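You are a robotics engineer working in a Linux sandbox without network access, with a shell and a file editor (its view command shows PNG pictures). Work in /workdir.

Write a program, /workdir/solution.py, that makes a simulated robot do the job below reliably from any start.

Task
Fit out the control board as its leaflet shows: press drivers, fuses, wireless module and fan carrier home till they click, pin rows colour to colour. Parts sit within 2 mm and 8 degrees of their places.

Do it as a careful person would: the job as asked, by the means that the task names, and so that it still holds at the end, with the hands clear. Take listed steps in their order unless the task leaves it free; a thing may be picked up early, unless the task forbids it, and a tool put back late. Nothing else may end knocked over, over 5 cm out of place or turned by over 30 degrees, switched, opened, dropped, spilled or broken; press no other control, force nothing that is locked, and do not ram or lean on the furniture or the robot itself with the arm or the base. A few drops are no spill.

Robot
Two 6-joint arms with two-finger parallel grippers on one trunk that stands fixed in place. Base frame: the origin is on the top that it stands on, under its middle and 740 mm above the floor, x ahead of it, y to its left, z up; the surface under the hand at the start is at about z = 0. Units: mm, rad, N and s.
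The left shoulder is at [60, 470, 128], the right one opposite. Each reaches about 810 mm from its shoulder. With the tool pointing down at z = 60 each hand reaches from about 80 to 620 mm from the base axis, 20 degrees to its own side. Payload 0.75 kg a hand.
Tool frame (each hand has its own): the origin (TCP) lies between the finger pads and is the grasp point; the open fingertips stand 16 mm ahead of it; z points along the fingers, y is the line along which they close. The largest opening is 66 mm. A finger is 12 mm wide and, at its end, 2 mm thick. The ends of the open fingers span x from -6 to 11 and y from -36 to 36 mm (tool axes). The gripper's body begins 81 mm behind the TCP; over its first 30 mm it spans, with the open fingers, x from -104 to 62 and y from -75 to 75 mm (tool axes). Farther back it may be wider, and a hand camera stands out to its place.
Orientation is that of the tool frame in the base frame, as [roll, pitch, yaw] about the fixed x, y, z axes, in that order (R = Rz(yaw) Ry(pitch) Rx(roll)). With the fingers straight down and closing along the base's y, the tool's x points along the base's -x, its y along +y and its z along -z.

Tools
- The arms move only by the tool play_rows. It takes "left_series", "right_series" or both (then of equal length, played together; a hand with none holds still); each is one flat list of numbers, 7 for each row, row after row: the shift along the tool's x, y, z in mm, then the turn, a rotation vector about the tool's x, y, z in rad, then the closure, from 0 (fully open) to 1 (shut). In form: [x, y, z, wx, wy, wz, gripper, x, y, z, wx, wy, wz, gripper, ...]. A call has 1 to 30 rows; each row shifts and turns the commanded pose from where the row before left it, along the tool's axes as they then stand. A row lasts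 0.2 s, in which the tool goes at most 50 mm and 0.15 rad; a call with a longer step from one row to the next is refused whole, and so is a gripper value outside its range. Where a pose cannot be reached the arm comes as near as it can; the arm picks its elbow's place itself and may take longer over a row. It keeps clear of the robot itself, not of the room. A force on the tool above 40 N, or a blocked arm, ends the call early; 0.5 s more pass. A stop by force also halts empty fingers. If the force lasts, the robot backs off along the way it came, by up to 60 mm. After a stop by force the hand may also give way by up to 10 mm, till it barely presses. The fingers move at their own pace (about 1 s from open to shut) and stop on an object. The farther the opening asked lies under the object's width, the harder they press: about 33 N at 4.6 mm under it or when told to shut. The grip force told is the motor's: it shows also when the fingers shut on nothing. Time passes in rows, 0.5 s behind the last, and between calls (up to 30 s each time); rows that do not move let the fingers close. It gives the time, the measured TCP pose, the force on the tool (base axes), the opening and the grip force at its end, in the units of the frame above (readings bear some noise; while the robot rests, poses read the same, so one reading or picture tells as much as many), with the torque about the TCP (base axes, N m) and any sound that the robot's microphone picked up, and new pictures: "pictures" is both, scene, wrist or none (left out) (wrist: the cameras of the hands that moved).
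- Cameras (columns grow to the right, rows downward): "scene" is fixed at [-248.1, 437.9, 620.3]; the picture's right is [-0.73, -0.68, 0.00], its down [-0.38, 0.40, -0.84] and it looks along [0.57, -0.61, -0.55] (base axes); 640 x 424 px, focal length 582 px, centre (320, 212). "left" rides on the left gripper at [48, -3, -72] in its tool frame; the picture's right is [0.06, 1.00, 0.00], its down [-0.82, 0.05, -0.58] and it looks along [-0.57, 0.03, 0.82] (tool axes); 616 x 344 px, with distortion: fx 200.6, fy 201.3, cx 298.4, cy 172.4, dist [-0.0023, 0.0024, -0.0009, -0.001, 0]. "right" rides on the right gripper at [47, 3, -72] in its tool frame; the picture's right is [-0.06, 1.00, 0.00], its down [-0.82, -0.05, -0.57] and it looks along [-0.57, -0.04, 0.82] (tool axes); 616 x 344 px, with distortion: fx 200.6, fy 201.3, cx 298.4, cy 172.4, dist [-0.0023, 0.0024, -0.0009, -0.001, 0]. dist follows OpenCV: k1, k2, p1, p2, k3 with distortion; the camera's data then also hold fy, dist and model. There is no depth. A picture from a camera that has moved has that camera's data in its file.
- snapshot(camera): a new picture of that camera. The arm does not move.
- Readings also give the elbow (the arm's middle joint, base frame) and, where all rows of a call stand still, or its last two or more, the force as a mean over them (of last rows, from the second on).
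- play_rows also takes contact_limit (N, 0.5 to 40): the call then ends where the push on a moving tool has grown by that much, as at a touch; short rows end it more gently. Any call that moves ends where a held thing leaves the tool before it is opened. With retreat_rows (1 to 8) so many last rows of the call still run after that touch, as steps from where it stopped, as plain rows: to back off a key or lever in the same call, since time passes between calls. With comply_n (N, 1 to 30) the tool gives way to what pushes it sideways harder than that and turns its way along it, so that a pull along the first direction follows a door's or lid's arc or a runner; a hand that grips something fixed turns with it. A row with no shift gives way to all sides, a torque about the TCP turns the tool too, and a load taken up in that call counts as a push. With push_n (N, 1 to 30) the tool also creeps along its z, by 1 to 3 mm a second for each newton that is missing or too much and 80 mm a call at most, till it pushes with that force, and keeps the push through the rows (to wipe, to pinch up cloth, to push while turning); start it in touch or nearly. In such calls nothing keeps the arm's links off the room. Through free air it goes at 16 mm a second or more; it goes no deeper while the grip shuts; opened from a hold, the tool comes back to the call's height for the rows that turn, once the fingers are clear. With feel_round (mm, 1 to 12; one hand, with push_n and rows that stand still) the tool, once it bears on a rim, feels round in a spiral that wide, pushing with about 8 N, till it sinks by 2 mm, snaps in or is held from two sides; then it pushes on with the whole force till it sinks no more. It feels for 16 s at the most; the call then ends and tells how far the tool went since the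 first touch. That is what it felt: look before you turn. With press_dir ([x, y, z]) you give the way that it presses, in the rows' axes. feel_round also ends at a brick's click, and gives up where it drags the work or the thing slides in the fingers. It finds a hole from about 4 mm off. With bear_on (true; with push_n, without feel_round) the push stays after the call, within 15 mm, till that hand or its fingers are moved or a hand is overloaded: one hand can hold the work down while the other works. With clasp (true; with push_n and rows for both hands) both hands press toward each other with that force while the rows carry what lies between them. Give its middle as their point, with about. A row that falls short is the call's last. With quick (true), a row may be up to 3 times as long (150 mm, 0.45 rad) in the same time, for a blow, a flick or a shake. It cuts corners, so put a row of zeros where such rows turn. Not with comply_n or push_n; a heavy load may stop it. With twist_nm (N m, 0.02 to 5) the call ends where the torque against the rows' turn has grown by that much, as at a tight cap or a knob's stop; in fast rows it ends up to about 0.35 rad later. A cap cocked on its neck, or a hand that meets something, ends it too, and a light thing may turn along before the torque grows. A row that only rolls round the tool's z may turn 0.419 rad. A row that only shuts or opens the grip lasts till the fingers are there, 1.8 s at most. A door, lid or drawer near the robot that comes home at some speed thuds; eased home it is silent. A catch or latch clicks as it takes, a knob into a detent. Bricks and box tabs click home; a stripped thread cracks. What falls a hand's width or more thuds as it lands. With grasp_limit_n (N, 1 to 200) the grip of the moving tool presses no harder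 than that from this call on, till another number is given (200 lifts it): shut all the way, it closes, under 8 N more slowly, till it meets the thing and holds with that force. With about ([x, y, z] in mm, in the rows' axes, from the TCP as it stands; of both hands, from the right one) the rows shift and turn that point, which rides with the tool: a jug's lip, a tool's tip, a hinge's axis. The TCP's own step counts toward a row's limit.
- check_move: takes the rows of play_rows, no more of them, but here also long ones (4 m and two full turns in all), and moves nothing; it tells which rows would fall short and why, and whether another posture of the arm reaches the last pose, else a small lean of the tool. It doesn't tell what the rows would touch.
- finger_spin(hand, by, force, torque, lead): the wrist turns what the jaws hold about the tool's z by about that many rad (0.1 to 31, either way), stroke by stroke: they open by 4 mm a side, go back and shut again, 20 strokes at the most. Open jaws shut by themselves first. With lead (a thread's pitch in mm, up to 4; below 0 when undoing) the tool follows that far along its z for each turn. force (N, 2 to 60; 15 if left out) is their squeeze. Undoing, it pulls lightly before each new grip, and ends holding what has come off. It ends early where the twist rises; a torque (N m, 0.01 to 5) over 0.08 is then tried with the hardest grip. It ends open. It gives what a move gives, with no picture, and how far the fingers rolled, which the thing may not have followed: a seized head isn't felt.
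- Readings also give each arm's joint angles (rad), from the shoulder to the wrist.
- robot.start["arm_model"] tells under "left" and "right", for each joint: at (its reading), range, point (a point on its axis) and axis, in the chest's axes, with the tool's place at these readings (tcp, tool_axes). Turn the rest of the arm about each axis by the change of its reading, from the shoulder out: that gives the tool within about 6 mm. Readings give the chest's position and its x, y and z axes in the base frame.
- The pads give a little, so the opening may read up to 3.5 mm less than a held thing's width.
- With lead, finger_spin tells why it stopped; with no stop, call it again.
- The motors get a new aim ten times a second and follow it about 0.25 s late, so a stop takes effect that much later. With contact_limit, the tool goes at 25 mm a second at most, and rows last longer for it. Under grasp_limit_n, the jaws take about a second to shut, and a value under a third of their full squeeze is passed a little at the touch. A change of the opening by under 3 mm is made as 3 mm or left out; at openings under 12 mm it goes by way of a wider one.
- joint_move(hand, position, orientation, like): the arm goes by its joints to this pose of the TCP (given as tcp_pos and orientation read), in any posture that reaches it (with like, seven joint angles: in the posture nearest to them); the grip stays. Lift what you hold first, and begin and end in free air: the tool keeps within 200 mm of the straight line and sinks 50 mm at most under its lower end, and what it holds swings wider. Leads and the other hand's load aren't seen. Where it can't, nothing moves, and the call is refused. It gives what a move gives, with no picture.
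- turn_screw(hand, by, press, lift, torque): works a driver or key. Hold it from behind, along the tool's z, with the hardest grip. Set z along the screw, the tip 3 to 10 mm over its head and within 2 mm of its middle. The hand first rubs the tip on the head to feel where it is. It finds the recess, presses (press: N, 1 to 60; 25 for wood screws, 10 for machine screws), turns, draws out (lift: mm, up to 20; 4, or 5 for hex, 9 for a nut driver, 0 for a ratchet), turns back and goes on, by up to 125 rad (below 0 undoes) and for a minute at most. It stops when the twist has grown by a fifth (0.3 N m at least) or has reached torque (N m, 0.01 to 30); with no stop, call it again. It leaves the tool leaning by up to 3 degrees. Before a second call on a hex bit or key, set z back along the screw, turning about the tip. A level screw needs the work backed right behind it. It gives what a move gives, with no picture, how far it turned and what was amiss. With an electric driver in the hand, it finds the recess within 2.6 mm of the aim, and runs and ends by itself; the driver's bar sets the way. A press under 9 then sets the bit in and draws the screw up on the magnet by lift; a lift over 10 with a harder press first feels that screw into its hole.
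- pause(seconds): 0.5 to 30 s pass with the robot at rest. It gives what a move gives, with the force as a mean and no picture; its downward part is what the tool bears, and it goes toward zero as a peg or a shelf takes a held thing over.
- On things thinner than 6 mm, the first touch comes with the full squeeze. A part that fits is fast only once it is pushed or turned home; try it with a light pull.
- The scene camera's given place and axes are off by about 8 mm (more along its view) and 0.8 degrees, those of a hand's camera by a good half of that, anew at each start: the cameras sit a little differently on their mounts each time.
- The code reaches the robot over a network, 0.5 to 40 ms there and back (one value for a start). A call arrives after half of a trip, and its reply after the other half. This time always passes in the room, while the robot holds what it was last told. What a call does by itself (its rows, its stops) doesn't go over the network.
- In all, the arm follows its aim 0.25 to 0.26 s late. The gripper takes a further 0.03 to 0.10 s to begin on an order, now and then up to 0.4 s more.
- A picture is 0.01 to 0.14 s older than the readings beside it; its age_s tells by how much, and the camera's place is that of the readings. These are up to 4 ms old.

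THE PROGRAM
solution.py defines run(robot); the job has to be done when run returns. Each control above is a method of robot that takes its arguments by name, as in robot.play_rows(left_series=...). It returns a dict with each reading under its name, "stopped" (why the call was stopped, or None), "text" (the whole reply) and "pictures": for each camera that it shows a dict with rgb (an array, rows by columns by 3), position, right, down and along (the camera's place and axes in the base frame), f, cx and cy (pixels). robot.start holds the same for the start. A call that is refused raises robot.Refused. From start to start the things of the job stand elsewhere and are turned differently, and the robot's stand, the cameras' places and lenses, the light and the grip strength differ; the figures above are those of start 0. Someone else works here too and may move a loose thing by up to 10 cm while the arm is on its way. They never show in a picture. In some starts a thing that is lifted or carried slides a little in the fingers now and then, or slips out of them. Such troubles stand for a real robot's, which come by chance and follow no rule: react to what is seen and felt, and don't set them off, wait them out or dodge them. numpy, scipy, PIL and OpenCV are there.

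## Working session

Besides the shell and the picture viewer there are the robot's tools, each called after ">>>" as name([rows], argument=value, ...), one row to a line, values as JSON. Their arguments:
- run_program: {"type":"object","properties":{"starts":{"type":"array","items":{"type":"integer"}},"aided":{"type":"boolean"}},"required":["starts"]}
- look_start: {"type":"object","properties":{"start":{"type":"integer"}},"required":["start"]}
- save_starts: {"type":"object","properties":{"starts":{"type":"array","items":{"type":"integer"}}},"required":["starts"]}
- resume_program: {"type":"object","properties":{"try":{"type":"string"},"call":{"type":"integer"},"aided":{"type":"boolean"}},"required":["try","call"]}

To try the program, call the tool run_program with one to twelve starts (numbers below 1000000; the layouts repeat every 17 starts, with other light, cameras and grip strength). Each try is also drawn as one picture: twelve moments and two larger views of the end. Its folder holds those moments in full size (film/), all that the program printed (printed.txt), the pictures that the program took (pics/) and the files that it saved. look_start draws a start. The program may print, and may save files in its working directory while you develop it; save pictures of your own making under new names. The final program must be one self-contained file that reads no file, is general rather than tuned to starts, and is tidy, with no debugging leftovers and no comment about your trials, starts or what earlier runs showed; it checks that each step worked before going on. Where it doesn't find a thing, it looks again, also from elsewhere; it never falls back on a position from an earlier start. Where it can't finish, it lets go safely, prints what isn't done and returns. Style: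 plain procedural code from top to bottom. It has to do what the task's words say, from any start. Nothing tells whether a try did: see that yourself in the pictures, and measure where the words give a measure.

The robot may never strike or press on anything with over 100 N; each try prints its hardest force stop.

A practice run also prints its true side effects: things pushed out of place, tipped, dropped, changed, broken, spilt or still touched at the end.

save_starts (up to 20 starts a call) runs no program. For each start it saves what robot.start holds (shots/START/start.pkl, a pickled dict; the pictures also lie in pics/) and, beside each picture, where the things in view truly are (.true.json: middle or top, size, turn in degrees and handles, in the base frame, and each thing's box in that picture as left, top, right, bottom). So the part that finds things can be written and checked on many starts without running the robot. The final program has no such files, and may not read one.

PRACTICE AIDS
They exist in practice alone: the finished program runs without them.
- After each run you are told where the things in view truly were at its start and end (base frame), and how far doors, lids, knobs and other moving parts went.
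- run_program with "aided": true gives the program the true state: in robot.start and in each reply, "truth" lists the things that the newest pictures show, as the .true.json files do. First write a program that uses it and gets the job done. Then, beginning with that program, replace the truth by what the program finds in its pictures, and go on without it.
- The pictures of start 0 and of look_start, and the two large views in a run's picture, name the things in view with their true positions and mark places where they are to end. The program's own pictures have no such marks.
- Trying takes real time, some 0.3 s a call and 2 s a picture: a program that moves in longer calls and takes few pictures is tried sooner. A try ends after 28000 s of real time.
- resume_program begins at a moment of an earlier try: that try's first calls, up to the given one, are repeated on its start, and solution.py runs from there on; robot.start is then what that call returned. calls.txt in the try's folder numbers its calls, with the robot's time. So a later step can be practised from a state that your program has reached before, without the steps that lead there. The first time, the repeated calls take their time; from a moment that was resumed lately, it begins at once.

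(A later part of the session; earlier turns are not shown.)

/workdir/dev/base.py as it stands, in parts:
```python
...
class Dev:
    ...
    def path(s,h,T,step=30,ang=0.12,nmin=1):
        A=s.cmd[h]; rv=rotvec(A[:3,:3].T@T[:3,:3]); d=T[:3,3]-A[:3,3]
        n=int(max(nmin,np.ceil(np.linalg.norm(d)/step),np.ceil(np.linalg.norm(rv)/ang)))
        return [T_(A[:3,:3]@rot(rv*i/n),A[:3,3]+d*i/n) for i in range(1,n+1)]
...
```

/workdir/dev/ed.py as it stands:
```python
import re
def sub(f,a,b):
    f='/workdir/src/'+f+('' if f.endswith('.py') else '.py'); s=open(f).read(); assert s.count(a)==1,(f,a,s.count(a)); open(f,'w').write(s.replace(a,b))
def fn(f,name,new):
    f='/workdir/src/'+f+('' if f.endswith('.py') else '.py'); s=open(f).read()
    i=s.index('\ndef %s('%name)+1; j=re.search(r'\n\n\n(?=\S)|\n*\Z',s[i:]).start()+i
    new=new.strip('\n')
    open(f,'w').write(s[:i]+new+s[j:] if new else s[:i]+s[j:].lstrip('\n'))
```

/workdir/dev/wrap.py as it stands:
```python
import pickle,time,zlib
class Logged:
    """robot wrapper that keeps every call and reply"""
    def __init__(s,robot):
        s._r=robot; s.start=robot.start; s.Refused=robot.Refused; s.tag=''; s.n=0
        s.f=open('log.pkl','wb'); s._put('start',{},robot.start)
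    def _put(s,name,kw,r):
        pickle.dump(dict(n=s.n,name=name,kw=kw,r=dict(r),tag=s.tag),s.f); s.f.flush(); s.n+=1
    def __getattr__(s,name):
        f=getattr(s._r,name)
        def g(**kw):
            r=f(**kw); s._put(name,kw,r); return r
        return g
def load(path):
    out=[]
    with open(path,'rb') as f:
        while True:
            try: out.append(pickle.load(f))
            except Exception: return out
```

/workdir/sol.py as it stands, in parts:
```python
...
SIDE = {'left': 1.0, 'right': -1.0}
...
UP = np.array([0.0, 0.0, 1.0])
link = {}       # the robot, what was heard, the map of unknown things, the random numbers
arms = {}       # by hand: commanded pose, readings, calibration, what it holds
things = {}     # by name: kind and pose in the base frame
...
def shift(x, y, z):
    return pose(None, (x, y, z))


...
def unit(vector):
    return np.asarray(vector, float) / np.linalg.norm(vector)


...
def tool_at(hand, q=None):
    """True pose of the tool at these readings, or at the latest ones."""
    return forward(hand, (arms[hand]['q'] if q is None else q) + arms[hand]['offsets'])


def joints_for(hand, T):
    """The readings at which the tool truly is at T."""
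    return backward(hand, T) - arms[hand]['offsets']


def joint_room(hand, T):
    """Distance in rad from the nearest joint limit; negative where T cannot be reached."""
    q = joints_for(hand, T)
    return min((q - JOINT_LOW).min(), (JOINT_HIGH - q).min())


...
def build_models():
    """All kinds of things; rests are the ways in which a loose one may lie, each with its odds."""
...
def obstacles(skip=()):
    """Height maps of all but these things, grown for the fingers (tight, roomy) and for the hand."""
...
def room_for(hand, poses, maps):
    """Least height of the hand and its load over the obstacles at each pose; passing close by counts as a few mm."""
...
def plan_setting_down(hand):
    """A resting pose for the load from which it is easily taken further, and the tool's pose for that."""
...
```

```bash
cd /workdir; cat src/f_plan.py
```

```text
# ---------------------------------------------------------------- ways

BODY = np.array([[x * scale, y * scale, z] for z, scale in ((-81, 0.5), (-81, 1), (-120, 1), (-160, 0.7), (-230, 0.5))
                 for x, y in ((62, 0), (62, 35), (40, 75), (0, 75), (-40, 75), (-70, 50), (-104, 35), (-104, 0))])
BODY = np.vstack([BODY, BODY * [1, -1, 1]])


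def obstacles(skip=()):
    """Height maps of all but these things, grown for the fingers (tight, roomy) and for the hand."""
    heights = np.maximum(height_map([name for name in things if name not in skip]), link['clutter'])
    for x, y, radius in ((0, 0, 45), (60, 470, 80), (60, -470, 80)):
        cell = ((np.array([x, y]) - MAP_LOW) / CELL).astype(int)
        cv2.circle(heights, (int(cell[1]), int(cell[0])), int(radius / CELL), 400, -1)
    return [cv2.dilate(heights, disc(radius)) for radius in (2, 6, 16)]


def finger_points(gap):
    corners = np.concatenate([finger_corners(gap, sign) for sign in (1, -1)], axis=1)
    points = np.vstack([np.linspace(near, far, count) for near, far, count in zip(corners, corners[1:], (11, 4, 4))])
    return np.vstack([points, (points + np.roll(points, 2, axis=1)) / 2 * [1, 0, 1] + points * [0, 1, 0]]).reshape(-1, 3)


def headroom(poses, points, heights):
    """Least height over the map of these points at each pose."""
    placed = points @ poses[:, :3, :3].transpose(0, 2, 1) + poses[:, None, :3, 3]
    return (placed[..., 2] - on_map(heights, placed)).min(1)


def room_for(hand, poses, maps):
    """Least height of the hand and its load over the obstacles at each pose; passing close by counts as a few mm."""
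    points, load = np.vstack([BODY, finger_points(arms[hand]['gap'])]), arms[hand]['holds']
    if load:
        points = np.vstack([points, apply(load['pose'], models[load['kind']]['points'][::10])])
    return np.min([np.maximum(headroom(np.array(poses), points, heights), least)
                   for heights, least in zip(maps, (-np.inf, -12, -4))], axis=0)


def backed(T, distance):
    return T @ shift(0, 0, -distance)


def travel(hand, T, **options):
    """Go to T by the shortest way that clears everything by 20 mm, or by less only close to its ends."""
    def drawn_back(U, lift, tuck):
        return shift(*(tuck * unit([60 - U[0, 3], 470 * SIDE[hand] - U[1, 3], 0]) + lift * UP)) @ U

    maps, here, ways = obstacles(), tool_at(hand), []
    ends = np.minimum(room_for(hand, [here, T], maps) - 1, 20)
    for lift, tuck in itertools.product((0, 40, 90, 150), (0, 70, 150)):
        level = max(here[2, 3], T[2, 3]) + lift
        via = [drawn_back(U, share * (level - U[2, 3]), share * tuck) for U, share in
               ((here, 0.3), (here, 1), (T, 1), (T, 0.3))] if lift else []
        if all(joint_room(hand, U) > 0.02 for U in via) and (lift or not tuck):
            stations = [joints_for(hand, U) for U in via + [T]]
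            poses = np.array([tool_at(hand, q) for a, b in zip([arms[hand]['q']] + stations, stations)
                              for q in np.linspace(a, b, 2 + int(np.abs(b - a).max() / 0.05))])
            far = np.clip(np.linalg.norm(poses[:, None, :3, 3] - poses[[0, -1], :3, 3], axis=2) / 50 - 0.2, 0, 1)
            room = room_for(hand, poses, maps)
            lack = max(((ends + (20 - ends) * far).min(1) - room).max(), 0)
            if room.min() > ends.min() - 20:
                ways.append((lack + (lift + tuck) / 100, stations))
            if lack == 0:
                break
    if not ways:
        raise Setback('no free way')
    stations = min(ways, key=lambda each: each[0])[1]
    reply = swing(hand, stations, **options)
    if apart(tool_at(hand), T)[0] > 8 and not reply['stopped']:
        reply = swing(hand, stations[-1:], **options)
    if reply['stopped']:
        glide(hand, shift(0, 0, 40) @ tool_at(hand))
        raise Bump('the %s hand has met something' % hand)
    if apart(tool_at(hand), T)[0] > 15:
        raise Setback('the %s hand did not get there' % hand)
    return reply


def park(hand):
    T = pose(turn('y', 180), [200, 330 * SIDE[hand], 200])
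    if apart(tool_at(hand), T)[0] > 30:
        travel(hand, T)


# ---------------------------------------------------------------- grips

# Closing axis, height of the middle on the part, width, how far the fingertips' leading corners pass the middle, use:
# 'seat' from the part's top, 'pass' from elsewhere so that the top stays free, 'move' only to move it.
DRIVER_GRIPS = [(1, 11, 11.2, 3, 'seat'), (0, 11, 14.9, 3, 'seat'), (0, 1.5, 20.3, 4.5, 'pass'),
                (1, 1.5, 15.3, 5, 'pass'), (0, 11, 14.9, 3, 'move'), (2, 5.5, 23, 3, 'move')]
FUSE_GRIPS = [(0, 7, 4.85, 3, 'seat'), (1, 6, 19, 2, 'pass'), (0, 6, 4.85, 3, 'move'), (2, 3, 18.5, 2, 'move')]
ANY_USE = ['seat', 'pass', 'move']
GRIPS = dict(blue=DRIVER_GRIPS, gold=DRIVER_GRIPS, red=FUSE_GRIPS, yellow=FUSE_GRIPS,
             module=[(0, 3, 25.4, 1.5, 'seat'), (1, 3, 20.2, 1.5, 'seat'), (1, 2, 20.2, 5, 'pass'), (0, 2, 25.4, 5, 'pass'),
                     (1, 6.5, 13.6, 1.3, 'move'), (2, 1.2, 14.4, 3, 'move')],
             carrier=[(0, 35, 39.8, 3.5, 'seat')])


def carrier_grips(T):
    """Ways to move the carrier by its fan or a leg; best are the slanted ones with which it can be turned upward."""
    holds = [(slant, 0, 36 if slant > 30 else 34, 39.8) for slant in (0, 20, 45)]
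    holds += [(slant, y, 15, 11.8) for slant in (90, 112, 135, 158, 180) for y in both(84.1)]
    for (slant, y, z, width), side, flip in itertools.product(holds, (1, -1), (1, -1)):
        way, middle = turn('y', side * slant) @ -UP, np.array([8 * side * np.sin(np.radians(slant)), y, z])
        rights = slant in (45, 135) and T[2, 2] < np.cos(np.radians(slant + 15))
        if T[2, :3] @ way < -0.6:
            yield dict(tool=pose(axes(way, [0, flip, 0]), middle) @ inv(TIP), axis=1, width=width, middle=middle,
                       use='move', cost=1 if rights else 25 + 10 * T[2, :3] @ way)


def grips_on(kind, T=None):
    """Ways to hold a part: from its top, and from above as it lies at T."""
    if kind == 'carrier':
        yield from carrier_grips(T)
    for rank, (axis, height, width, depth, use) in enumerate(GRIPS[kind]):
        closing = np.eye(3)[axis]
        if use == 'seat':
            ways = [(lean, rot(np.radians(lean) * closing) @ -UP) for lean in ((0,) if T is None else (0, 15, -15, 28, -28))]
        elif T is not None and abs(T[2, axis]) < 0.6:
            down = unit(T[2, axis] * closing - T[2, :3])
            ways = [(lean, rot(np.radians(lean) * closing) @ down) for lean in (0, 12, -12, 25, -25, 38, -38)]
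        else:
            continue
        for (lean, way), flip, less in itertools.product(ways, (1, -1), (0,) if T is None else (0, 0.35, 0.7)):
            if T is None or T[2, :3] @ way < -0.7:
                reach = depth * (1 - less) - 5 * np.tan(np.radians(abs(lean)))
                tool = pose(axes(way, flip * closing), height * UP + reach * way) @ inv(TIP)
                yield dict(tool=tool, axis=axis, width=width, middle=height * UP,
                           use='move' if use == 'pass' and way[2] < -0.3 else use,
                           cost=rank + abs(lean) / 8 + 3 * less * depth)


def grip_cost(hand, grip, T, maps, spare):
    """How awkward it is to come down into this grip, opened by spare on each side; inf if it cannot be done."""
    tool = T @ grip['tool']
    poses = np.array([backed(tool, distance) for distance in (0, 8, 20, 45)])
    reach = min(joint_room(hand, U) for U in poses[[0, -1]])
    fingers = np.vstack([finger_points(grip['width'] + 2 * spare), finger_points(grip['width'])[:8]])
    body = headroom(poses, BODY, maps[2]).min()
    if reach < 0.03 or body < -6 or headroom(poses, fingers, maps[0]).min() < 0.2:
        return np.inf
    return (grip['cost'] + 4 * (headroom(poses[:1], fingers, maps[1])[0] < 0.2) + max(15 - body, 0) / 3
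            + 20 * max(0.2 - reach, 0) + 2 * (5 - spare))


def meetings(left, right, place):
    """Poses of a part at place in which the two hands can hold it by these grips, with their costs."""
    span = unit(left[:3, 2] - right[:3, 2])
    down = left[:3, 2] + right[:3, 2]
    own = axes(down if np.linalg.norm(down) > 0.5 else -left[:3, 0] - right[:3, 0], span)
    for azimuth, lean, roll in itertools.product((0, 25, -25, 50, -50), (0, -25, 25), (0, 15, -15)):
        T = pose(turn('z', azimuth) @ turn('y', lean) @ turn('x', roll) @ axes(-UP, [0, -1, 0]) @ own.T, place)
        reach = min(joint_room('left', T @ left), joint_room('right', T @ right), joint_room('right', T @ backed(right, 45)))
        if reach > 0.1:
            yield 10 * max(0.5 - reach, 0) + (abs(azimuth) + abs(lean) + abs(roll)) / 40, T
```

```bash
cd /workdir; cat src/a_base.py
```

```text
"""Fit out the control board: four motor drivers, two fuses, wireless module, fan carrier.

Both wrist cameras find the things by comparing box models with the pictures. The bolted board
and tray serve to calibrate the arms. A part that lies on its side is picked by the left hand
and passed to the right one, which takes it from its top and presses it home.
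"""
import itertools

import cv2
import numpy as np
from scipy.optimize import least_squares
from scipy.spatial.transform import Rotation

cv2.setNumThreads(1)

SIDE = {'left': 1.0, 'right': -1.0}
OTHER = {'left': 'right', 'right': 'left'}
UP = np.array([0.0, 0.0, 1.0])

link = {}       # the robot, what was heard, the map of unknown things, the random numbers
arms = {}       # by hand: commanded pose, readings, calibration, what it holds
things = {}     # by name: kind and pose in the base frame


class Setback(Exception):
    """A step did not work; the part is looked for again."""


class Bump(Setback):
    """A hand has met something on its way."""


MISHAPS = (Setback, ValueError, cv2.error)      # the last two: a picture that shows too little to reckon with


# ---------------------------------------------------------------- poses

def rot(vector):
    return cv2.Rodrigues(np.asarray(vector, float))[0]


def turn(axis, degrees):
    return rot(np.radians(degrees) * np.eye(3)['xyz'.index(axis)])


def rotvec(R):
    return Rotation.from_matrix(R).as_rotvec()


def pose(R=None, p=(0, 0, 0)):
    T = np.eye(4)
    if R is not None:
        T[:3, :3] = R
    T[:3, 3] = p
    return T


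def shift(x, y, z):
    return pose(None, (x, y, z))


def inv(T):
    return pose(T[:3, :3].T, -T[:3, :3].T @ T[:3, 3])


def apply(T, points):
    return np.asarray(points, float) @ T[:3, :3].T + T[:3, 3]


def nudge(T, step):
    """T moved by a shift and a rotation vector along its own axes."""
    return T @ pose(rot(step[3:]), step[:3])


def between(A, B):
    """The step that nudges A onto B."""
    D = inv(A) @ B
    return np.r_[D[:3, 3], rotvec(D[:3, :3])]


def apart(A, B):
    """Distance in mm and angle in degrees."""
    step = between(A, B)
    return np.linalg.norm(step[:3]), np.degrees(np.linalg.norm(step[3:]))


def carry_step(T):
    """Matrix that turns a step of a frame into the step of the frame fixed to it at T."""
    R = T[:3, :3].T
    return np.block([[R, -R @ np.cross(np.eye(3), T[:3, 3])], [np.zeros((3, 3)), R]])


def unit(vector):
    return np.asarray(vector, float) / np.linalg.norm(vector)


def heading(azimuth, elevation):
    a, e = np.radians([azimuth, elevation])
    return np.array([np.cos(a) * np.cos(e), np.sin(a) * np.cos(e), np.sin(e)])


def axes(z, y):
    """Rotation with this z and, as near as may be, this y."""
    x = unit(np.cross(y, z))
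    return np.array([x, np.cross(unit(z), x), unit(z)]).T


# ---------------------------------------------------------------- arms

JOINT_LOW = np.array([-2.0, -1.0, 0.38, -2.6, 0.25, -2.9])
JOINT_HIGH = np.array([2.6, 1.15, 2.75, 2.6, 2.1, 2.9])
FRICTION = np.array([3.5, 14.0, 8.0, 3.5, 3.5, 3.5]) / 1000     # rad that a joint trails its aim
QUARTER = pose(turn('y', 90))
TIP = shift(3.5, 0, 16)     # between the ends of the fingers


def forward(hand, q):
    s = -SIDE[hand]
    return (pose(rot([0, 0, s * q[0]]) @ rot([0, q[1], 0]), [60, -470 * s, 128])
            @ pose(rot([0, q[2] - np.pi / 2, 0]) @ rot([s * q[3], 0, 0]), [59.55, 0, 300])
            @ pose(rot([0, q[4], 0]) @ rot([s * q[5], 0, 0]), [300, 0, 0])
            @ shift(199.8, 0, 0) @ QUARTER)


def backward(hand, T):
    """Joint angles, elbow up, that put the tool at T; beyond reach the arm is stretched out."""
    s = -SIDE[hand]
    wrist = T[:3, 3] - 199.8 * T[:3, 2] - [60, -470 * s, 128]
    swing, level = np.arctan2(wrist[1], wrist[0]), np.hypot(wrist[0], wrist[1])
    span, upper = np.linalg.norm(wrist), np.hypot(59.55, 300)
    rise = np.arctan2(wrist[2], level) + np.arccos(
        np.clip((upper ** 2 + span ** 2 - 300 ** 2) / (2 * upper * span), -1, 1))
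    fall = np.arccos(np.clip((span ** 2 - upper ** 2 - 300 ** 2) / (2 * upper * 300), -1, 1)) - rise
    shoulder = np.pi / 2 - rise - np.arctan2(59.55, 300)
    R = (rot([0, 0, swing]) @ rot([0, fall, 0])).T @ T[:3, :3] @ QUARTER[:3, :3].T
    return np.array([s * swing, shoulder, fall - shoulder + np.pi / 2,
                     s * np.arctan2(R[1, 0], -R[2, 0]), np.arccos(np.clip(R[0, 0], -1, 1)),
                     s * np.arctan2(R[0, 1], R[0, 2])])


def tool_at(hand, q=None):
    """True pose of the tool at these readings, or at the latest ones."""
    return forward(hand, (arms[hand]['q'] if q is None else q) + arms[hand]['offsets'])


def joints_for(hand, T):
    """The readings at which the tool truly is at T."""
    return backward(hand, T) - arms[hand]['offsets']


def joint_room(hand, T):
    """Distance in rad from the nearest joint limit; negative where T cannot be reached."""
    q = joints_for(hand, T)
    return min((q - JOINT_LOW).min(), (JOINT_HIGH - q).min())


def read_pose(reply, hand):
    return pose(Rotation.from_euler('xyz', reply[hand + '_orientation']).as_matrix(),
                reply[hand + '_tcp_pos'])


def note_readings(reply):
    for hand, arm in arms.items():
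        arm['q'] = backward(hand, read_pose(reply, hand))
        arm['gap'] = reply[hand + '_finger_gap']
        arm['squeeze'] = reply[hand + '_gripper_force']
        arm['force'] = np.array(reply[hand + '_force'], float)


def play(hand, aims, pictures='none', **options):
    """Command one hand through these joint aims; returns the last reply."""
    arm = arms[hand]
    poses = [forward(hand, q) for q in aims]
    while True:
        batch, poses = poses[:30], poses[30:]
        rows = [np.r_[between(A, B), arm['grip']] for A, B in zip([arm['aim']] + batch, batch)]
        try:
            reply = link['robot'].play_rows(**{hand + '_series': np.ravel(rows).tolist()},
                                            pictures='none' if poses else pictures, **options)
        except link['robot'].Refused as refusal:
            raise Setback(str(refusal))
        note_readings(reply)
        heard = ' '.join(line for line in reply['text'].splitlines() if line.startswith('heard'))
        link['clicks'] += 'snap' in heard
        if 'pop' in heard:
            link['doubtful'] = [name for name in JOBS if name not in unfinished()]
        if 'heard' in reply['text']: print('   HEARD', [l for l in reply['text'].splitlines() if 'heard' in l])  # DEBUG
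        if reply['stopped']: print('   STOPPED', hand, reply['stopped'], arm['gap'], arm['force'])  # DEBUG
        arm['aim'] = read_pose(reply, hand) if reply['stopped'] or 'push_n' in options else batch[-1]
        if arm['holds'] and (arm['gap'] < 0.5 * arm['holds']['width'] or 'left the' in (reply['stopped'] or '')):
            arm['holds'] = None
            raise Setback('it slipped from the %s hand' % hand)
        if reply['stopped'] or not poses:
            return reply


def in_steps(hand, corners, pace):
    """Joint aims from the present one through these, in rows of at most pace mm."""
    aims, q = [], backward(hand, arms[hand]['aim'])
    for goal in corners:
        count = 1
        while True:
            qs = np.linspace(q, goal, count + 1)
            poses = [forward(hand, each) for each in qs]
            worst = (np.array([apart(A, B) for A, B in zip(poses, poses[1:])]) / [pace, 8.0]).max()
            if worst <= 1:
                break
            count = max(count + 1, int(count * worst))
        aims += list(qs[1:])
        q = goal
    return aims


def lead(way):
    """How far each aim must lie ahead for the joints to go this way against their friction."""
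    return FRICTION * np.clip(way / 0.002, -1, 1)


def swing(hand, stations, pace=42.0, **options):
    """Move by the joints through these readings; where they end corrects the notion of the aim."""
    arm, starts = arms[hand], [arms[hand]['q']] + stations
    aims = in_steps(hand, [b + lead(b - a) for a, b in zip(starts, stations)], pace)
    reply = play(hand, aims + aims[-1:], **options)
    if not reply['stopped']:
        miss, moved = arm['q'] - stations[-1], np.abs(starts[-1] - starts[-2]) > 2 * FRICTION
        arm['aim'] = forward(hand, backward(hand, arm['aim']) + miss - (1 - 0.5 * moved) * np.clip(miss, -0.03, 0.03))
    return reply


def glide(hand, T, pace=15.0, **options):
    """Move the tool to T on a straight line."""
    A = tool_at(hand)
    step = between(A, T)
    count = int(np.ceil(max(np.linalg.norm(step[:3]) / 30, np.linalg.norm(step[3:]) / 0.15, 1)))
    return swing(hand, [joints_for(hand, nudge(A, step * (i + 1) / count)) for i in range(count)], pace, **options)


def amends(hand, T, joints, lever):
    """The change of these joints that brings the fingertips nearest to T, and how much that is in mm.

    Errors of angle count as they would at the end of this lever."""
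    def miss(q):
        return between(tool_at(hand, q) @ TIP, T @ TIP) * [1, 1, 1, lever, lever, lever]

    q = arms[hand]['q']
    rates = np.array([miss(q) - miss(q + 1e-4 * each) for each in np.diag(joints)]).T / 1e-4
    way = np.linalg.solve(rates.T @ rates + 10 ** 2 * np.eye(6), rates.T @ miss(q))
    return way, np.linalg.norm(rates @ way)


def inch(hand, way, joints):
    """A small step; for these joints it also takes up most of the play that friction leaves."""
    q, aim = arms[hand]['q'], backward(hand, arms[hand]['aim'])
    slack = np.clip(FRICTION - (aim - q) * np.sign(way), 0, 2 * FRICTION) * joints
    play(hand, [aim + way + 0.6 * slack * np.clip(way / 0.002, -1, 1)])


def settle(hand, T, within=0.8):
    """Glide to T and make up for what is left without the shoulder's lift, which sticks the most."""
    joints, stopped = [1, 0, 1, 1, 1, 1], glide(hand, T, 8)['stopped']
    for _ in range(4):
        way, length = amends(hand, T, joints, 30)
        if length < within or stopped or arms[hand]['force'] @ T[:3, 2] < -20:
            return
        inch(hand, 0.8 * way * min(3 / length, 1), joints)


def sink(hand, T, lever):
    """Come down to just over T in steps that never reverse shoulder and elbow; the other joints keep it in line."""
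    joints = [1, 0, 0, 1, 1, 1]
    glide(hand, shift(0, 0, 6) @ T, 8)
    for _ in range(7):
        height = (tool_at(hand) @ TIP - T @ TIP)[2, 3]
        if height < 1.5:
            return
        fall = joints_for(hand, shift(0, 0, -min(1.5, height - 0.8)) @ tool_at(hand)) - arms[hand]['q']
        inch(hand, fall + 0.8 * amends(hand, shift(0, 0, height) @ T, joints, lever)[0], joints)


def stay(hand, rows=1, **options):
    return play(hand, [backward(hand, arms[hand]['aim'])] * rows, **options)


def open_to(hand, gap):
    """The fingers go to this gap during the next rows."""
    arms[hand]['grip'] = float(np.clip(1 - gap / 66.0, 0, 1))


def set_gap(hand, gap):
    open_to(hand, gap)
    stay(hand)


# ---------------------------------------------------------------- pictures

# Sections of a finger in the tool frame: z, the span in x, the span in y beyond half the gap.
FINGER = np.array([[16, -1.6, 8.5, 0.1, 1.5], [-24, -16.0, 16.4, 4.1, 19.7],
                   [-44, -23.2, 25.0, 6.1, 29.0], [-72, -33.3, 25.0, 8.9, 32.0]])


def finger_corners(gap, sign, margin=0.0):
    """Corners of the sections of one finger, grown by margin."""
    return np.array([[[x, sign * (gap / 2 + y), z + margin]
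                      for x in (x0 - margin, x1 + margin) for y in (y0 - margin, y1 + margin)]
                     for z, x0, x1, y0, y1 in FINGER])


def view_from(reply, hand):
    """A picture without distortion, with the readings that go with it."""
    picture = reply['pictures'][hand]
    K = np.array([[picture['f'], 0, picture['cx']], [0, picture.get('fy', picture['f']), picture['cy']],
                  [0, 0, 1.0]])
    maps = cv2.initUndistortRectifyMap(K, np.array(picture.get('dist', np.zeros(5)), float), None, K,
                                       picture['rgb'].shape[1::-1], cv2.CV_32FC1)
    rgb = cv2.remap(np.ascontiguousarray(picture['rgb']), *maps, cv2.INTER_CUBIC,
                    borderMode=cv2.BORDER_REPLICATE)
    return dict(hand=hand, rgb=rgb, K=K, q={h: arms[h]['q'] for h in arms},
                gap={h: arms[h]['gap'] for h in arms})


def snap(hand):
    return view_from(link['robot'].snapshot(camera=hand), hand)


def camera_of(view):
    hand = view['hand']
    return tool_at(hand, view['q'][hand]) @ arms[hand]['mount']


def pixels(K, points):
    depth = np.maximum(points[..., 2:], 3.0)
    return points[..., :2] / depth * [K[0, 0], K[1, 1]] + K[:2, 2]


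def fill_hull(mask, K, points):
    points = points[points[:, 2] > 3]
    if len(points):
        outline = cv2.convexHull(np.clip(pixels(K, points) * 8, -3e4, 3e4).astype(np.int32))
        cv2.fillConvexPoly(mask, outline, 0, shift=3)


def unhidden(view):
    """1 where the fingers of neither hand are in the way; a finger behind what it holds hides nothing."""
    mask = np.ones(view['rgb'].shape[:2], np.uint8)
    to_camera = inv(camera_of(view))
    for hand in arms:
        T = to_camera @ tool_at(hand, view['q'][hand])
        for sign in (1, -1):
            if hand == view['hand'] or not arms[hand]['holds'] or sign * inv(T)[1, 3] > -20:
                corners = apply(T, finger_corners(view['gap'][hand], sign, 0.8 if hand == view['hand'] else 1.5))
                for near, far in zip(corners, corners[1:]):
                    fill_hull(mask, view['K'], np.linspace(near, far, 8).reshape(-1, 3))
    return mask


def looking_at(hand, target, distance, azimuth, elevation, low=0.0):
    """Tool pose whose camera sees target from that side; low turns the view past it."""
    away = heading(azimuth, elevation)
    R = turn('z', azimuth + 180) @ turn('y', elevation - 55 - low) @ np.diag([-1.0, 1.0, -1.0])
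    return pose(R, np.asarray(target) + distance * away - R @ arms[hand]['mount'][:3, 3])


def begin(robot):
    link.update(robot=robot, clicks=0, misses=0, doubtful=[], blocked=[], clutter=np.full(MAP_SHAPE, UNSEEN, np.float32),
                random=np.random.default_rng(0))
    things.clear()
    for hand in SIDE:
        picture, tool = robot.start['pictures'][hand], read_pose(robot.start, hand)
        R = Rotation.from_matrix(np.array([picture['right'], picture['down'], picture['along']]).T)
        mount = inv(tool) @ pose(R.as_matrix(), picture['position'])
        arms[hand] = dict(aim=tool, grip=0.0, offsets=np.zeros(6), mount=mount, holds=None)
    note_readings(robot.start)
```

```bash
cd /workdir/dev; cat > t90.py <<'P'
import sys,pickle; sys.path[:0]=['/workdir','/workdir/dev']
import numpy as np
from sol import *
import sol
a,t,c,n=pickle.load(open('/workdir/runs/043_start3420/state_%s.pkl'%sys.argv[1],'rb'))
link.update(random=np.random.default_rng(0),clutter=c,clicks=0,misses=0,doubtful=[],blocked=[]); arms.update(a); things.update(t)
build_models()
np.set_printoptions(precision=2,suppress=True,linewidth=150)
hand='right'
print('here',tool_at(hand)[:3,3],arms[hand]['q'], bool(arms[hand]['holds']))
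T0,tool=plan_setting_down(hand); T=shift(0,0,35)@tool
print(T, joints_for(hand,T))
def drawn_back(U, lift, tuck):
    return shift(*(tuck * unit([60 - U[0, 3], 470 * SIDE[hand] - U[1, 3], 0]) + lift * UP)) @ U
maps, here, ways = obstacles(), tool_at(hand), []
ends = np.minimum(room_for(hand, [here, T], maps) - 1, 20); print('ends',ends)
for lift, tuck in itertools.product((0, 40, 90, 150), (0, 70, 150)):
    level = max(here[2, 3], T[2, 3]) + lift
    via = [drawn_back(U, share * (level - U[2, 3]), share * tuck) for U, share in ((here, 0.3), (here, 1), (T, 1), (T, 0.3))] if lift else []
    print(lift,tuck,[round(joint_room(hand,U),2) for U in via])
    stations = [joints_for(hand, U) for U in via + [T]]
    poses = np.array([tool_at(hand, q) for a, b in zip([arms[hand]['q']] + stations, stations) for q in np.linspace(a, b, 2 + int(np.abs(b - a).max() / 0.05))])
    room = room_for(hand, poses, maps)
    i=room.argmin(); print('   room',room.min(),poses[i][:3,3],poses[i][:3,0])
import cv2
cv2.imwrite('/workdir/v/map.png',cv2.resize(np.clip(maps[0]*2,0,255).astype(np.uint8)[::-1,::-1],None,fx=1,fy=1))
P
python t90.py 163; python t90.py 183
```

```text
here [  -6.29 -246.13   67.63] [ 1.48 -0.23  2.46  0.56  0.98 -2.05] True
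[[  0.9    0.    -0.43 173.76]
 [ -0.    -1.     0.    -0.  ]
 [ -0.43  -0.    -0.9   57.13]
 [  0.     0.     0.     1.  ]] [ 1.15  0.63  1.27  0.46  1.39 -2.12]
ends [20. 20.]
0 0 []
   room -12.0 [ 80.79 -77.74  84.79] [ 0.9   0.03 -0.43]
0 70 []
   room -12.0 [ 80.79 -77.74  84.79] [ 0.9   0.03 -0.43]
0 150 []
   room -12.0 [ 80.79 -77.74  84.79] [ 0.9   0.03 -0.43]
40 0 [np.float64(0.31), np.float64(0.36), np.float64(0.57), np.float64(0.54)]
   room -149.18512890279223 [ 92.62 -65.84 132.99] [ 0.9   0.02 -0.43]
40 70 [np.float64(0.25), np.float64(0.19), np.float64(0.72), np.float64(0.61)]
   room -12.0 [  13.59 -313.25  107.63] [ 0.91  0.05 -0.42]
40 150 [np.float64(0.18), np.float64(0.05), np.float64(0.68), np.float64(0.69)]
   room -313.72568436536903 [  36.3  -389.96  107.63] [ 0.91  0.05 -0.42]
90 0 [np.float64(0.34), np.float64(0.48), np.float64(0.45), np.float64(0.56)]
   room -12.0 [ 84.62 -76.22 188.29] [ 0.9   0.02 -0.43]
90 70 [np.float64(0.28), np.float64(0.32), np.float64(0.58), np.float64(0.63)]
   room -12.0 [  13.59 -313.25  157.63] [ 0.91  0.05 -0.42]
90 150 [np.float64(0.21), np.float64(0.1), np.float64(0.66), np.float64(0.71)]
   room -264.11708173633366 [  37.11 -380.82  154.04] [ 0.91  0.05 -0.42]
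150 0 [np.float64(0.37), np.float64(0.56), np.float64(0.25), np.float64(0.57)]
   room -12.0 [ 88.06 -71.48 252.44] [ 0.9   0.02 -0.43]
150 70 [np.float64(0.32), np.float64(0.34), np.float64(0.41), np.float64(0.64)]
   room -12.0 [  13.59 -313.25  217.63] [ 0.91  0.05 -0.42]
150 150 [np.float64(0.26), np.float64(0.1), np.float64(0.48), np.float64(0.69)]
   room -206.60611051824338 [  37.57 -380.89  211.55] [ 0.91  0.05 -0.42]
here [  41.12 -278.58   67.06] [ 1.65 -0.41  2.54  0.05  0.95 -0.54] True
[[  0.87  -0.5    0.   169.47]
 [ -0.5   -0.87  -0.     3.19]
 [  0.     0.    -1.    55.82]
 [  0.     0.     0.     1.  ]] [ 1.33  0.52  1.39  0.05  1.18 -1.32]
ends [20. 20.]
0 0 []
   room -249.1488763808082 [144.35 -22.88  70.12] [ 0.84 -0.55  0.  ]
0 70 []
   room -249.1488763808082 [144.35 -22.88  70.12] [ 0.84 -0.55  0.  ]
0 150 []
   room -249.1488763808082 [144.35 -22.88  70.12] [ 0.84 -0.55  0.  ]
40 0 [np.float64(0.23), np.float64(0.3), np.float64(0.68), np.float64(0.65)]
   room -197.9557661027381 [144.22 -23.53 121.31] [ 0.84 -0.55  0.  ]
40 70 [np.float64(0.17), np.float64(0.13), np.float64(0.91), np.float64(0.71)]
   room -224.6140684932696 [  45.51 -323.24   94.84] [ 0.56 -0.83 -0.  ]
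40 150 [np.float64(0.11), np.float64(-0.21), np.float64(0.76), np.float64(0.79)]
   room -319.65484867067045 [  50.37 -375.26  101.14] [ 0.56 -0.83 -0.  ]
90 0 [np.float64(0.27), np.float64(0.43), np.float64(0.63), np.float64(0.66)]
   room -146.6281808556168 [144.14 -23.96 172.63] [ 0.84 -0.55  0.  ]
90 70 [np.float64(0.21), np.float64(0.17), np.float64(0.75), np.float64(0.73)]
   room -192.44629729107248 [  45.25 -320.71  127.01] [ 0.56 -0.83 -0.  ]
90 150 [np.float64(0.15), np.float64(-0.18), np.float64(0.83), np.float64(0.81)]
   room -283.22871974932855 [  50.76 -379.58  137.56] [ 0.56 -0.83 -0.  ]
150 0 [np.float64(0.31), np.float64(0.43), np.float64(0.42), np.float64(0.68)]
   room -85.4445136366204 [144.21 -23.6  233.82] [ 0.84 -0.55  0.  ]
150 70 [np.float64(0.26), np.float64(0.18), np.float64(0.56), np.float64(0.75)]
   room -143.29109473398364 [  45.35 -321.82  176.16] [ 0.56 -0.83 -0.  ]
150 150 [np.float64(0.2), np.float64(-0.11), np.float64(0.63), np.float64(0.83)]
   room -238.3410311309966 [  50.53 -377.72  182.45] [ 0.56 -0.83 -0.  ]
```

```bash
cd /workdir; python - <<'P'
import pickle,numpy as np
L=pickle.load(open('runs/043_start3419/log.pkl','rb')) if 0 else None
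P
sed -n 1,38p dev/devrun.py; cat dev/lst.py; cat dev/seq.py
```

```text
import sys; sys.path[:0]=['/workdir','/workdir/dev']
import sol
from sol import *
from wrap import Logged
import pickle,time
np.set_printoptions(precision=2,suppress=True,linewidth=170)
def save_state(tag):
    R=link['robot']; pickle.dump((arms,things,link['clutter'],R.n-1),open(f'state_{tag}.pkl','wb')); print('STATE',tag,'call',R.n-1)
def load_state(robot,path):
    R=Logged(robot); a,t,c,n=pickle.load(open(path,'rb')); link.update(robot=R,random=np.random.default_rng(0),clutter=c,clicks=0,misses=0,doubtful=[],blocked=[]); arms.update(a); things.update(t); note_readings(robot.start); return R
def show(truth=None):
    for n in things:
        T=things[n]['pose']; print('  ',n,middle_of(n),'tilt %.0f'%np.degrees(np.arccos(T[2,2])),'q %.2f'%things[n].get('quality',0))
def hook(name,attempt):
    R=link['robot']; R.tag=name; print('==',name,attempt,'call',R.n-1,'cpu %.0f'%time.process_time(),flush=True)
    pickle.dump((arms,things,link['clutter'],R.n-1),open(f'state_{R.n-1}.pkl','wb'))
    if name=='driver X' and attempt==0 and not link['doubtful']: show()
def full(robot):
    so=sys.stdout; sys.stdout=open('dev.txt','w',buffering=1)
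    import cases; R=Logged(robot); cases.install(R,'cases.pkl'); link['hook']=hook; sol.run(R)
    import resource; print('cpu %.0f mem %.0f'%(time.process_time(),resource.getrusage(0).ru_maxrss/1e3)); sys.stdout=so
class Dropper(Logged):
    """practice only: lets go of a carried part now and then, to try the recovery"""
    def setup(s,odds,most):
        s.odds=odds; s.most=dict(most); s.rng=np.random.default_rng(int(abs(s.start['left_tcp_pos'][0])*1000)+int(time.time())%1000); s.dropped={}
    def play_rows(s,**kw):
        hand='left' if 'left_series' in kw else 'right'; rows=np.array(kw[hand+'_series']).reshape(-1,7); h=arms[hand]['holds']
        drop=False
        if h and len(rows)>=7 and set(kw)<={hand+'_series','pictures'} and not arms[OTHER[hand]]['holds'] and 'lifted' in h:
            h['tried']=True; n=h['name']; kind=h['kind']
            if s.dropped.get(n,0)<s.most.get(kind,1) and s.rng.random()<s.odds.get(kind,s.odds['*']):
                drop=True; s.dropped[n]=s.dropped.get(n,0)+1
                k=int(s.rng.integers(max(3,len(rows)//2) if s.rng.random()<0.6 else 3,len(rows))); rows=rows[:k+1].copy(); rows[k-1:,6]=max(1-(h['width']+14)/66,0); kw[hand+'_series']=rows.ravel().tolist(); kw['pictures']='none'
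        if h and tool_at(hand)[2,3]>0 and len(rows)>2: h['lifted']=True
        r=dict(s._r.play_rows(**kw))
        if drop:
            r['stopped']='the held thing left the tool (DROP %d)'%k; print('   DROP',h['name'],np.round(r[hand+'_tcp_pos']))
        s._put('play_rows',kw,r); return r
import sys,glob,json,numpy as np
d=f'/workdir/runs/{sys.argv[1]}/pics'; a=int(sys.argv[2]); out=[]
for f in sorted(glob.glob(d+'/*t.json')):
    n=int(f.split('/')[-1].split('_')[0]); c=json.load(open(f)); al,dn,p=(np.array(c[k]) for k in('along','down','position')); z=0.82*al-0.57*dn; tcp=p-47*(-0.57*al-0.82*dn)+72*z
    if n>=a: out.append('%d%s(%d %d %d)'%(n,f.split('_')[-1][0],*tcp))
print(' '.join(out))
# seq.py run first last [cols]: the program's own pictures, cropped to the fingers
import sys,glob,json,numpy as np,cv2
d=f'/workdir/runs/{sys.argv[1]}/pics'; a,b=int(sys.argv[2]),int(sys.argv[3]); ims=[]
for f in sorted(glob.glob(d+'/*.png')):
    n=int(f.split('/')[-1].split('_')[0])
    if not a<=n<=b or 'scene' in f: continue
    c=json.load(open(f.replace('.png','.json'))); al,dn,p=(np.array(c[k]) for k in('along','down','position')); z=0.82*al-0.57*dn; tcp=p-47*(-0.57*al-0.82*dn)+72*z
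    im=cv2.imread(f)[70:230,190:410]
    im=np.ascontiguousarray(im); cv2.putText(im,'%d%s %d %d %d'%(n,f.split('_')[-1][0],*tcp),(2,12),0,0.4,(0,255,255),1); ims.append(im)
cols=6
while len(ims)%cols: ims.append(np.zeros_like(ims[0]))
cv2.imwrite('/workdir/v/seq.png',np.vstack([np.hstack(ims[i:i+cols]) for i in range(0,len(ims),cols)])); print(len(ims))
```

```bash
cd /workdir; cat dev/wrap.py | head -40; python - <<'P'
import pickle,numpy as np
np.set_printoptions(precision=1,suppress=True,linewidth=170)
f=open('runs/043_start3419/log.pkl','rb'); L=[]
while True:
    try: L.append(pickle.load(f))
    except EOFError: break
    if len(L)>162: break
print(type(L[1]), L[1].keys() if hasattr(L[1],'keys') else [type(x) for x in L[1]])
P
```

```text
import pickle,time,zlib
class Logged:
    """robot wrapper that keeps every call and reply"""
    def __init__(s,robot):
        s._r=robot; s.start=robot.start; s.Refused=robot.Refused; s.tag=''; s.n=0
        s.f=open('log.pkl','wb'); s._put('start',{},robot.start)
    def _put(s,name,kw,r):
        pickle.dump(dict(n=s.n,name=name,kw=kw,r=dict(r),tag=s.tag),s.f); s.f.flush(); s.n+=1
    def __getattr__(s,name):
        f=getattr(s._r,name)
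        def g(**kw):
            r=f(**kw); s._put(name,kw,r); return r
        return g
def load(path):
    out=[]
    with open(path,'rb') as f:
        while True:
            try: out.append(pickle.load(f))
            except Exception: return out
<class 'dict'> dict_keys(['n', 'name', 'kw', 'r', 'tag'])
```

```bash
cd /workdir; python - <<'P'
import pickle,numpy as np
np.set_printoptions(precision=1,suppress=True,linewidth=170)
f=open('runs/043_start3419/log.pkl','rb')
for i in range(162):
    e=pickle.load(f)
    if i>=146:
        r=e['r']; h='left' if 'left_series' in e['kw'] else 'right'
        rows=np.array(e['kw'].get(h+'_series',[])).reshape(-1,7)
        print(e['n'],h,len(rows),r['time'],r[h+'_tcp_pos'],r[h+'_finger_gap'],r['stopped'],[l for l in r['text'].splitlines() if 'heard' in l],[ (t.get('name'),t.get('middle') or t.get('top')) for t in r.get('truth',[]) if 'driver' in t.get('name','')] )
P
```

```text
146 right 3 375.4 [468.0, -166.7, 80.7] 40.0 None [] [('blue motor driver', None), ('blue motor driver', None), ('blue motor driver', None), ('gold motor driver', None)]
147 right 30 381.9 [476.2, -183.9, 113.2] 32.9 None [] [('blue motor driver', None), ('blue motor driver', None), ('blue motor driver', None), ('gold motor driver', None)]
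148 right 8 384.1 [476.9, -187.6, 79.9] 32.9 None [] [('blue motor driver', None), ('blue motor driver', None), ('blue motor driver', None), ('gold motor driver', None)]
149 right 2 385.9 [475.6, -196.0, 44.0] 32.9 None [] [('blue motor driver', None), ('blue motor driver', None), ('blue motor driver', None), ('gold motor driver', None)]
150 right 5 388.7 [477.0, -199.5, 18.1] 32.9 None [] [('blue motor driver', None), ('blue motor driver', None), ('blue motor driver', None), ('gold motor driver', None)]
151 right 1 389.4 [477.0, -199.5, 18.1] 32.9 None [] [('blue motor driver', None), ('blue motor driver', None), ('blue motor driver', None), ('gold motor driver', None)]
152 right 1 390.2 [477.0, -199.3, 18.0] 32.4 None [] [('blue motor driver', None), ('blue motor driver', None), ('blue motor driver', None), ('gold motor driver', None)]
153 right 1 390.9 [477.0, -199.3, 18.0] 32.4 None [] [('blue motor driver', None), ('blue motor driver', None), ('blue motor driver', None), ('gold motor driver', None)]
154 right 1 391.6 [477.0, -199.4, 18.0] 32.7 None [] [('blue motor driver', None), ('blue motor driver', None), ('blue motor driver', None), ('gold motor driver', None)]
155 right 1 392.6 [475.0, -197.0, 17.1] 20.7 None [] [('blue motor driver', None), ('blue motor driver', None), ('blue motor driver', None), ('gold motor driver', None)]
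156 right 6 394.3 [474.5, -196.2, 55.6] 20.7 None [] [('blue motor driver', None), ('blue motor driver', None), ('blue motor driver', None), ('gold motor driver', None)]
157 right 12 397.5 [233.1, 1.2, 50.8] 36.8 the held thing left the tool (DROP 11) [] [('blue motor driver', None), ('blue motor driver', None), ('blue motor driver', None), ('gold motor driver', None)]
158 right 24 402.9 [197.3, -329.4, 193.8] 0.0 None ['heard: thud, thud'] [('blue motor driver', None), ('blue motor driver', None), ('blue motor driver', None), ('gold motor driver', None)]
159 left 7 404.9 [216.4, 116.9, 153.6] 66.0 None [] [('blue motor driver', None), ('blue motor driver', None), ('blue motor driver', None), ('gold motor driver', None)]
160 left 11 407.6 [281.2, 437.7, 158.3] 66.0 None [] [('blue motor driver', None), ('blue motor driver', None), ('blue motor driver', None), ('gold motor driver', None)]
161 left 13 410.8 [289.4, 206.9, 153.9] 66.0 None [] [('blue motor driver', None), ('blue motor driver', None), ('blue motor driver', None), ('gold motor driver', None)]
```

```bash
cd /workdir/dev; python - <<'P'
from ed import *
sub('f_plan.py',"""        return shift(*(tuck * unit([60 - U[0, 3], 470 * SIDE[hand] - U[1, 3], 0]) + lift * UP)) @ U
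""","""        inward = [60 - U[0, 3], 470 * SIDE[hand] - U[1, 3], 0]
        return shift(*(np.clip(np.linalg.norm(inward) - 260, 0, tuck) * unit(inward) + lift * UP)) @ U
""")
P
cd /workdir; sh mk.sh; grep -n "inward" sol.py; cd dev; sed -i 's/^    return shift(\*(tuck \* unit.*/    inward = [60 - U[0, 3], 470 * SIDE[hand] - U[1, 3], 0]; return shift(*(np.clip(np.linalg.norm(inward) - 260, 0, tuck) * unit(inward) + lift * UP)) @ U/' t90.py; python t90.py 163 | tail -20; python t90.py 183 | tail -20
```

```text
1274:        inward = [60 - U[0, 3], 470 * SIDE[hand] - U[1, 3], 0]
1275:        return shift(*(np.clip(np.linalg.norm(inward) - 260, 0, tuck) * unit(inward) + lift * UP)) @ U
0 150 []
   room -12.0 [ 80.79 -77.74  84.79] [ 0.9   0.03 -0.43]
40 0 [np.float64(0.31), np.float64(0.36), np.float64(0.57), np.float64(0.54)]
   room -149.18512890279223 [ 92.62 -65.84 132.99] [ 0.9   0.02 -0.43]
40 70 [np.float64(0.31), np.float64(0.36), np.float64(0.72), np.float64(0.61)]
   room 35.472432307546754 [173.76   0.    57.13] [ 0.9   0.   -0.43]
40 150 [np.float64(0.31), np.float64(0.36), np.float64(0.68), np.float64(0.69)]
   room 35.472432307546754 [173.76   0.    57.13] [ 0.9   0.   -0.43]
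90 0 [np.float64(0.34), np.float64(0.48), np.float64(0.45), np.float64(0.56)]
   room -12.0 [ 84.62 -76.22 188.29] [ 0.9   0.02 -0.43]
90 70 [np.float64(0.34), np.float64(0.48), np.float64(0.58), np.float64(0.63)]
   room 35.472432307546754 [173.76   0.    57.13] [ 0.9   0.   -0.43]
90 150 [np.float64(0.34), np.float64(0.48), np.float64(0.66), np.float64(0.71)]
   room 35.472432307546754 [173.76   0.    57.13] [ 0.9   0.   -0.43]
150 0 [np.float64(0.37), np.float64(0.56), np.float64(0.25), np.float64(0.57)]
   room -12.0 [ 88.06 -71.48 252.44] [ 0.9   0.02 -0.43]
150 70 [np.float64(0.37), np.float64(0.56), np.float64(0.41), np.float64(0.64)]
   room 34.54532242034054 [  -6.65 -244.99   90.  ] [ 0.91  0.05 -0.42]
150 150 [np.float64(0.37), np.float64(0.56), np.float64(0.48), np.float64(0.69)]
   room 34.54532242034054 [  -6.65 -244.99   90.  ] [ 0.91  0.05 -0.42]
0 150 []
   room -249.1488763808082 [144.35 -22.88  70.12] [ 0.84 -0.55  0.  ]
40 0 [np.float64(0.23), np.float64(0.3), np.float64(0.68), np.float64(0.65)]
   room -197.9557661027381 [144.22 -23.53 121.31] [ 0.84 -0.55  0.  ]
40 70 [np.float64(0.23), np.float64(0.3), np.float64(0.91), np.float64(0.71)]
   room -4.0 [  94.97 -137.67  125.86] [ 0.77 -0.64  0.  ]
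40 150 [np.float64(0.23), np.float64(0.3), np.float64(0.76), np.float64(0.79)]
   room -4.0 [156.58 -52.54  77.68] [ 0.87 -0.5   0.  ]
90 0 [np.float64(0.27), np.float64(0.43), np.float64(0.63), np.float64(0.66)]
   room -146.6281808556168 [144.14 -23.96 172.63] [ 0.84 -0.55  0.  ]
90 70 [np.float64(0.27), np.float64(0.43), np.float64(0.75), np.float64(0.73)]
   room -4.0 [  94.87 -138.65  176.85] [ 0.77 -0.64  0.  ]
90 150 [np.float64(0.27), np.float64(0.43), np.float64(0.83), np.float64(0.81)]
   room -4.0 [156.64 -52.27  97.45] [ 0.87 -0.5   0.  ]
150 0 [np.float64(0.31), np.float64(0.43), np.float64(0.42), np.float64(0.68)]
   room -85.4445136366204 [144.21 -23.6  233.82] [ 0.84 -0.55  0.  ]
150 70 [np.float64(0.31), np.float64(0.43), np.float64(0.56), np.float64(0.75)]
   room -4.0 [  94.83 -139.01  237.1 ] [ 0.77 -0.64  0.  ]
150 150 [np.float64(0.31), np.float64(0.43), np.float64(0.63), np.float64(0.83)]
   room -4.0 [154.77 -60.33 133.09] [ 0.87 -0.5   0.  ]
```

```bash
cd /workdir; grep -n "travel" src/*.py | grep -v "^src/h_work"; cat src/g_survey.py; grep -l "no free way" runs/0[34]*/dev.txt runs/0[34]*/printed.txt
```

```text
src/f_plan.py:42:def travel(hand, T, **options):
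src/f_plan.py:82:        travel(hand, T)
src/g_survey.py:17:        return [view_from(travel(hand, T, pictures='wrist'), hand)]
# ---------------------------------------------------------------- looking round

# Camera places for the first look: x, y, and the side and steepness from which the camera looks.
LOOKS = {'left': [(200, 100, 180, 75), (250, 440, 180, 65), (300, 220, 90, 75), (300, 300, 30, 75), (400, 160, 0, 90),
                  (350, -20, 0, 90)],
         'right': [(200, -40, 180, 90), (300, -330, 180, 75), (300, -220, 130, 75), (300, -220, 90, 75), (400, -160, 0, 90)]}
BOARD_SIDES = [(180, 50), (270, 60), (90, 80), (225, 80), (135, 65), (315, 70), (180, 80)]
TRAY_SIDES = [(180, 50), (90, 60), (0, 80), (135, 80), (45, 70), (225, 70), (180, 80)]


def look_from(hand, T):
    """A list with the picture from T; empty if the hand does not get there, or has met something near there before."""
    if any(apart(T, U)[0] < 100 for U in link['blocked']):
        return []
    try:
        park(OTHER[hand])
        return [view_from(travel(hand, T, pictures='wrist'), hand)]
    except Bump:
        link['blocked'].append(T)
    except Setback:
        pass
    return []


def look_round(stray=0):
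    """Pictures of the whole table, from places up to stray mm beside the usual ones."""
    views = []
    for hand in SIDE:
        open_to(hand, 66)
        for x, y, azimuth, elevation in LOOKS[hand]:
            dx, dy, dz, da = link['random'].uniform(-stray, stray, 4)
            T = looking_at(hand, (x + dx, y + dy, 250 - abs(dz)), 0, azimuth + da / 2, elevation)
            if joint_room(hand, T) < 0.05 or room_for(hand, [T], obstacles())[0] < 25:
                T = looking_at(hand, (x, y, 250), 0, azimuth, elevation)
            views += look_from(hand, T)
    return views


def look_closely(hand, point, distance, sides, count):
    """Pictures of point from the first of these sides that the hand can get to."""
    views, maps = [], obstacles()
    for azimuth, elevation in sides:
        T = looking_at(hand, point, distance, azimuth, elevation, 15)
        if len(views) < count and joint_room(hand, T) > 0.1 and room_for(hand, [T], maps)[0] > 20:
            views += look_from(hand, T)
    return views


def look_at_fixtures():
    return (look_closely('right', things['board']['pose'][:3, 3], 180, BOARD_SIDES, 4)
            + look_closely('left', things['tray']['pose'][:3, 3], 180, TRAY_SIDES, 4))


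def sightings_in(views):
    found = []
    for view, name in itertools.product(views, ('board', 'tray')):
        model, T, mask = models[name], things[name]['pose'], unhidden(view)
        if sighting(view, name, T, mask):
            clues = rough_clues([view])
            T = refine([view], model, climb(clues, model, T, [12, 12, 8, 2, 2, 4], [3, 3, 2, 2, 1.1, 1.1, 1.1, 0]))
            if merit(clues, model, T)[1] > 0.3:
                found.append(sighting(view, name, T, mask))
    return [seen for seen in found if seen]


def unfinished():
    return [name for name in JOBS if not things.get(name, {}).get('seated')]


def find_loose_things(views, least=0.08):
    """Find anew all that is not yet seated."""
    wanted = unfinished()
    for name in wanted:
        things.pop(name, None)
    if 'fan carrier' in wanted:
        find_carrier(views)
    find_parts(views, [name for name in wanted if name != 'fan carrier'], least)


def survey():
    """Calibrate the arms on board and tray, and find everything."""
    views = look_round()
    for hand in SIDE:
        own = [view for view in views if view['hand'] == hand]
        calibrate_mount(hand, own)
        arms[hand]['table'] = table_colour(own)
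    clues = rough_clues(views)
    for name in ('board', 'tray'):
        things[name] = dict(kind=name, pose=find_large(clues, name, np.arange(150, 470, 20), np.arange(-340, 300, 20),
                                                      np.arange(-60, 61, 15)))
    del clues
    sightings = sightings_in(views)
    calibrate_arms(sightings)
    find_surroundings(views)
    map_clutter(views)
    close = look_at_fixtures()
    calibrate_arms(sightings + sightings_in(close))
    find_loose_things(views + close)


def loose(kind=None):
    """Names of the parts, of one kind or of all, that lie about."""
    return [name for name in unfinished() if name in things and kind in (None, JOBS[name][0])]


def search(kind, stray):
    """Look round again, and ever more closely till a part of this kind is found; straying far, always closely."""
    views = look_round(stray)
    find_loose_things(views)
    if not loose(kind) or stray > 50:
        views += look_at_fixtures()
        find_loose_things(views)
    if not loose(kind) or stray > 50:
        for point in odd_spots(views, 6):
            sides = [(azimuth, 65) for azimuth in link['random'].permutation(np.arange(0, 360, 30))]
            views += look_closely('left' if point[1] > 0 else 'right', point, 140, sides, 1)
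        find_loose_things(views, -0.05)
runs/032_start182/dev.txt
runs/033_start190/dev.txt
runs/043_start3420/dev.txt
```

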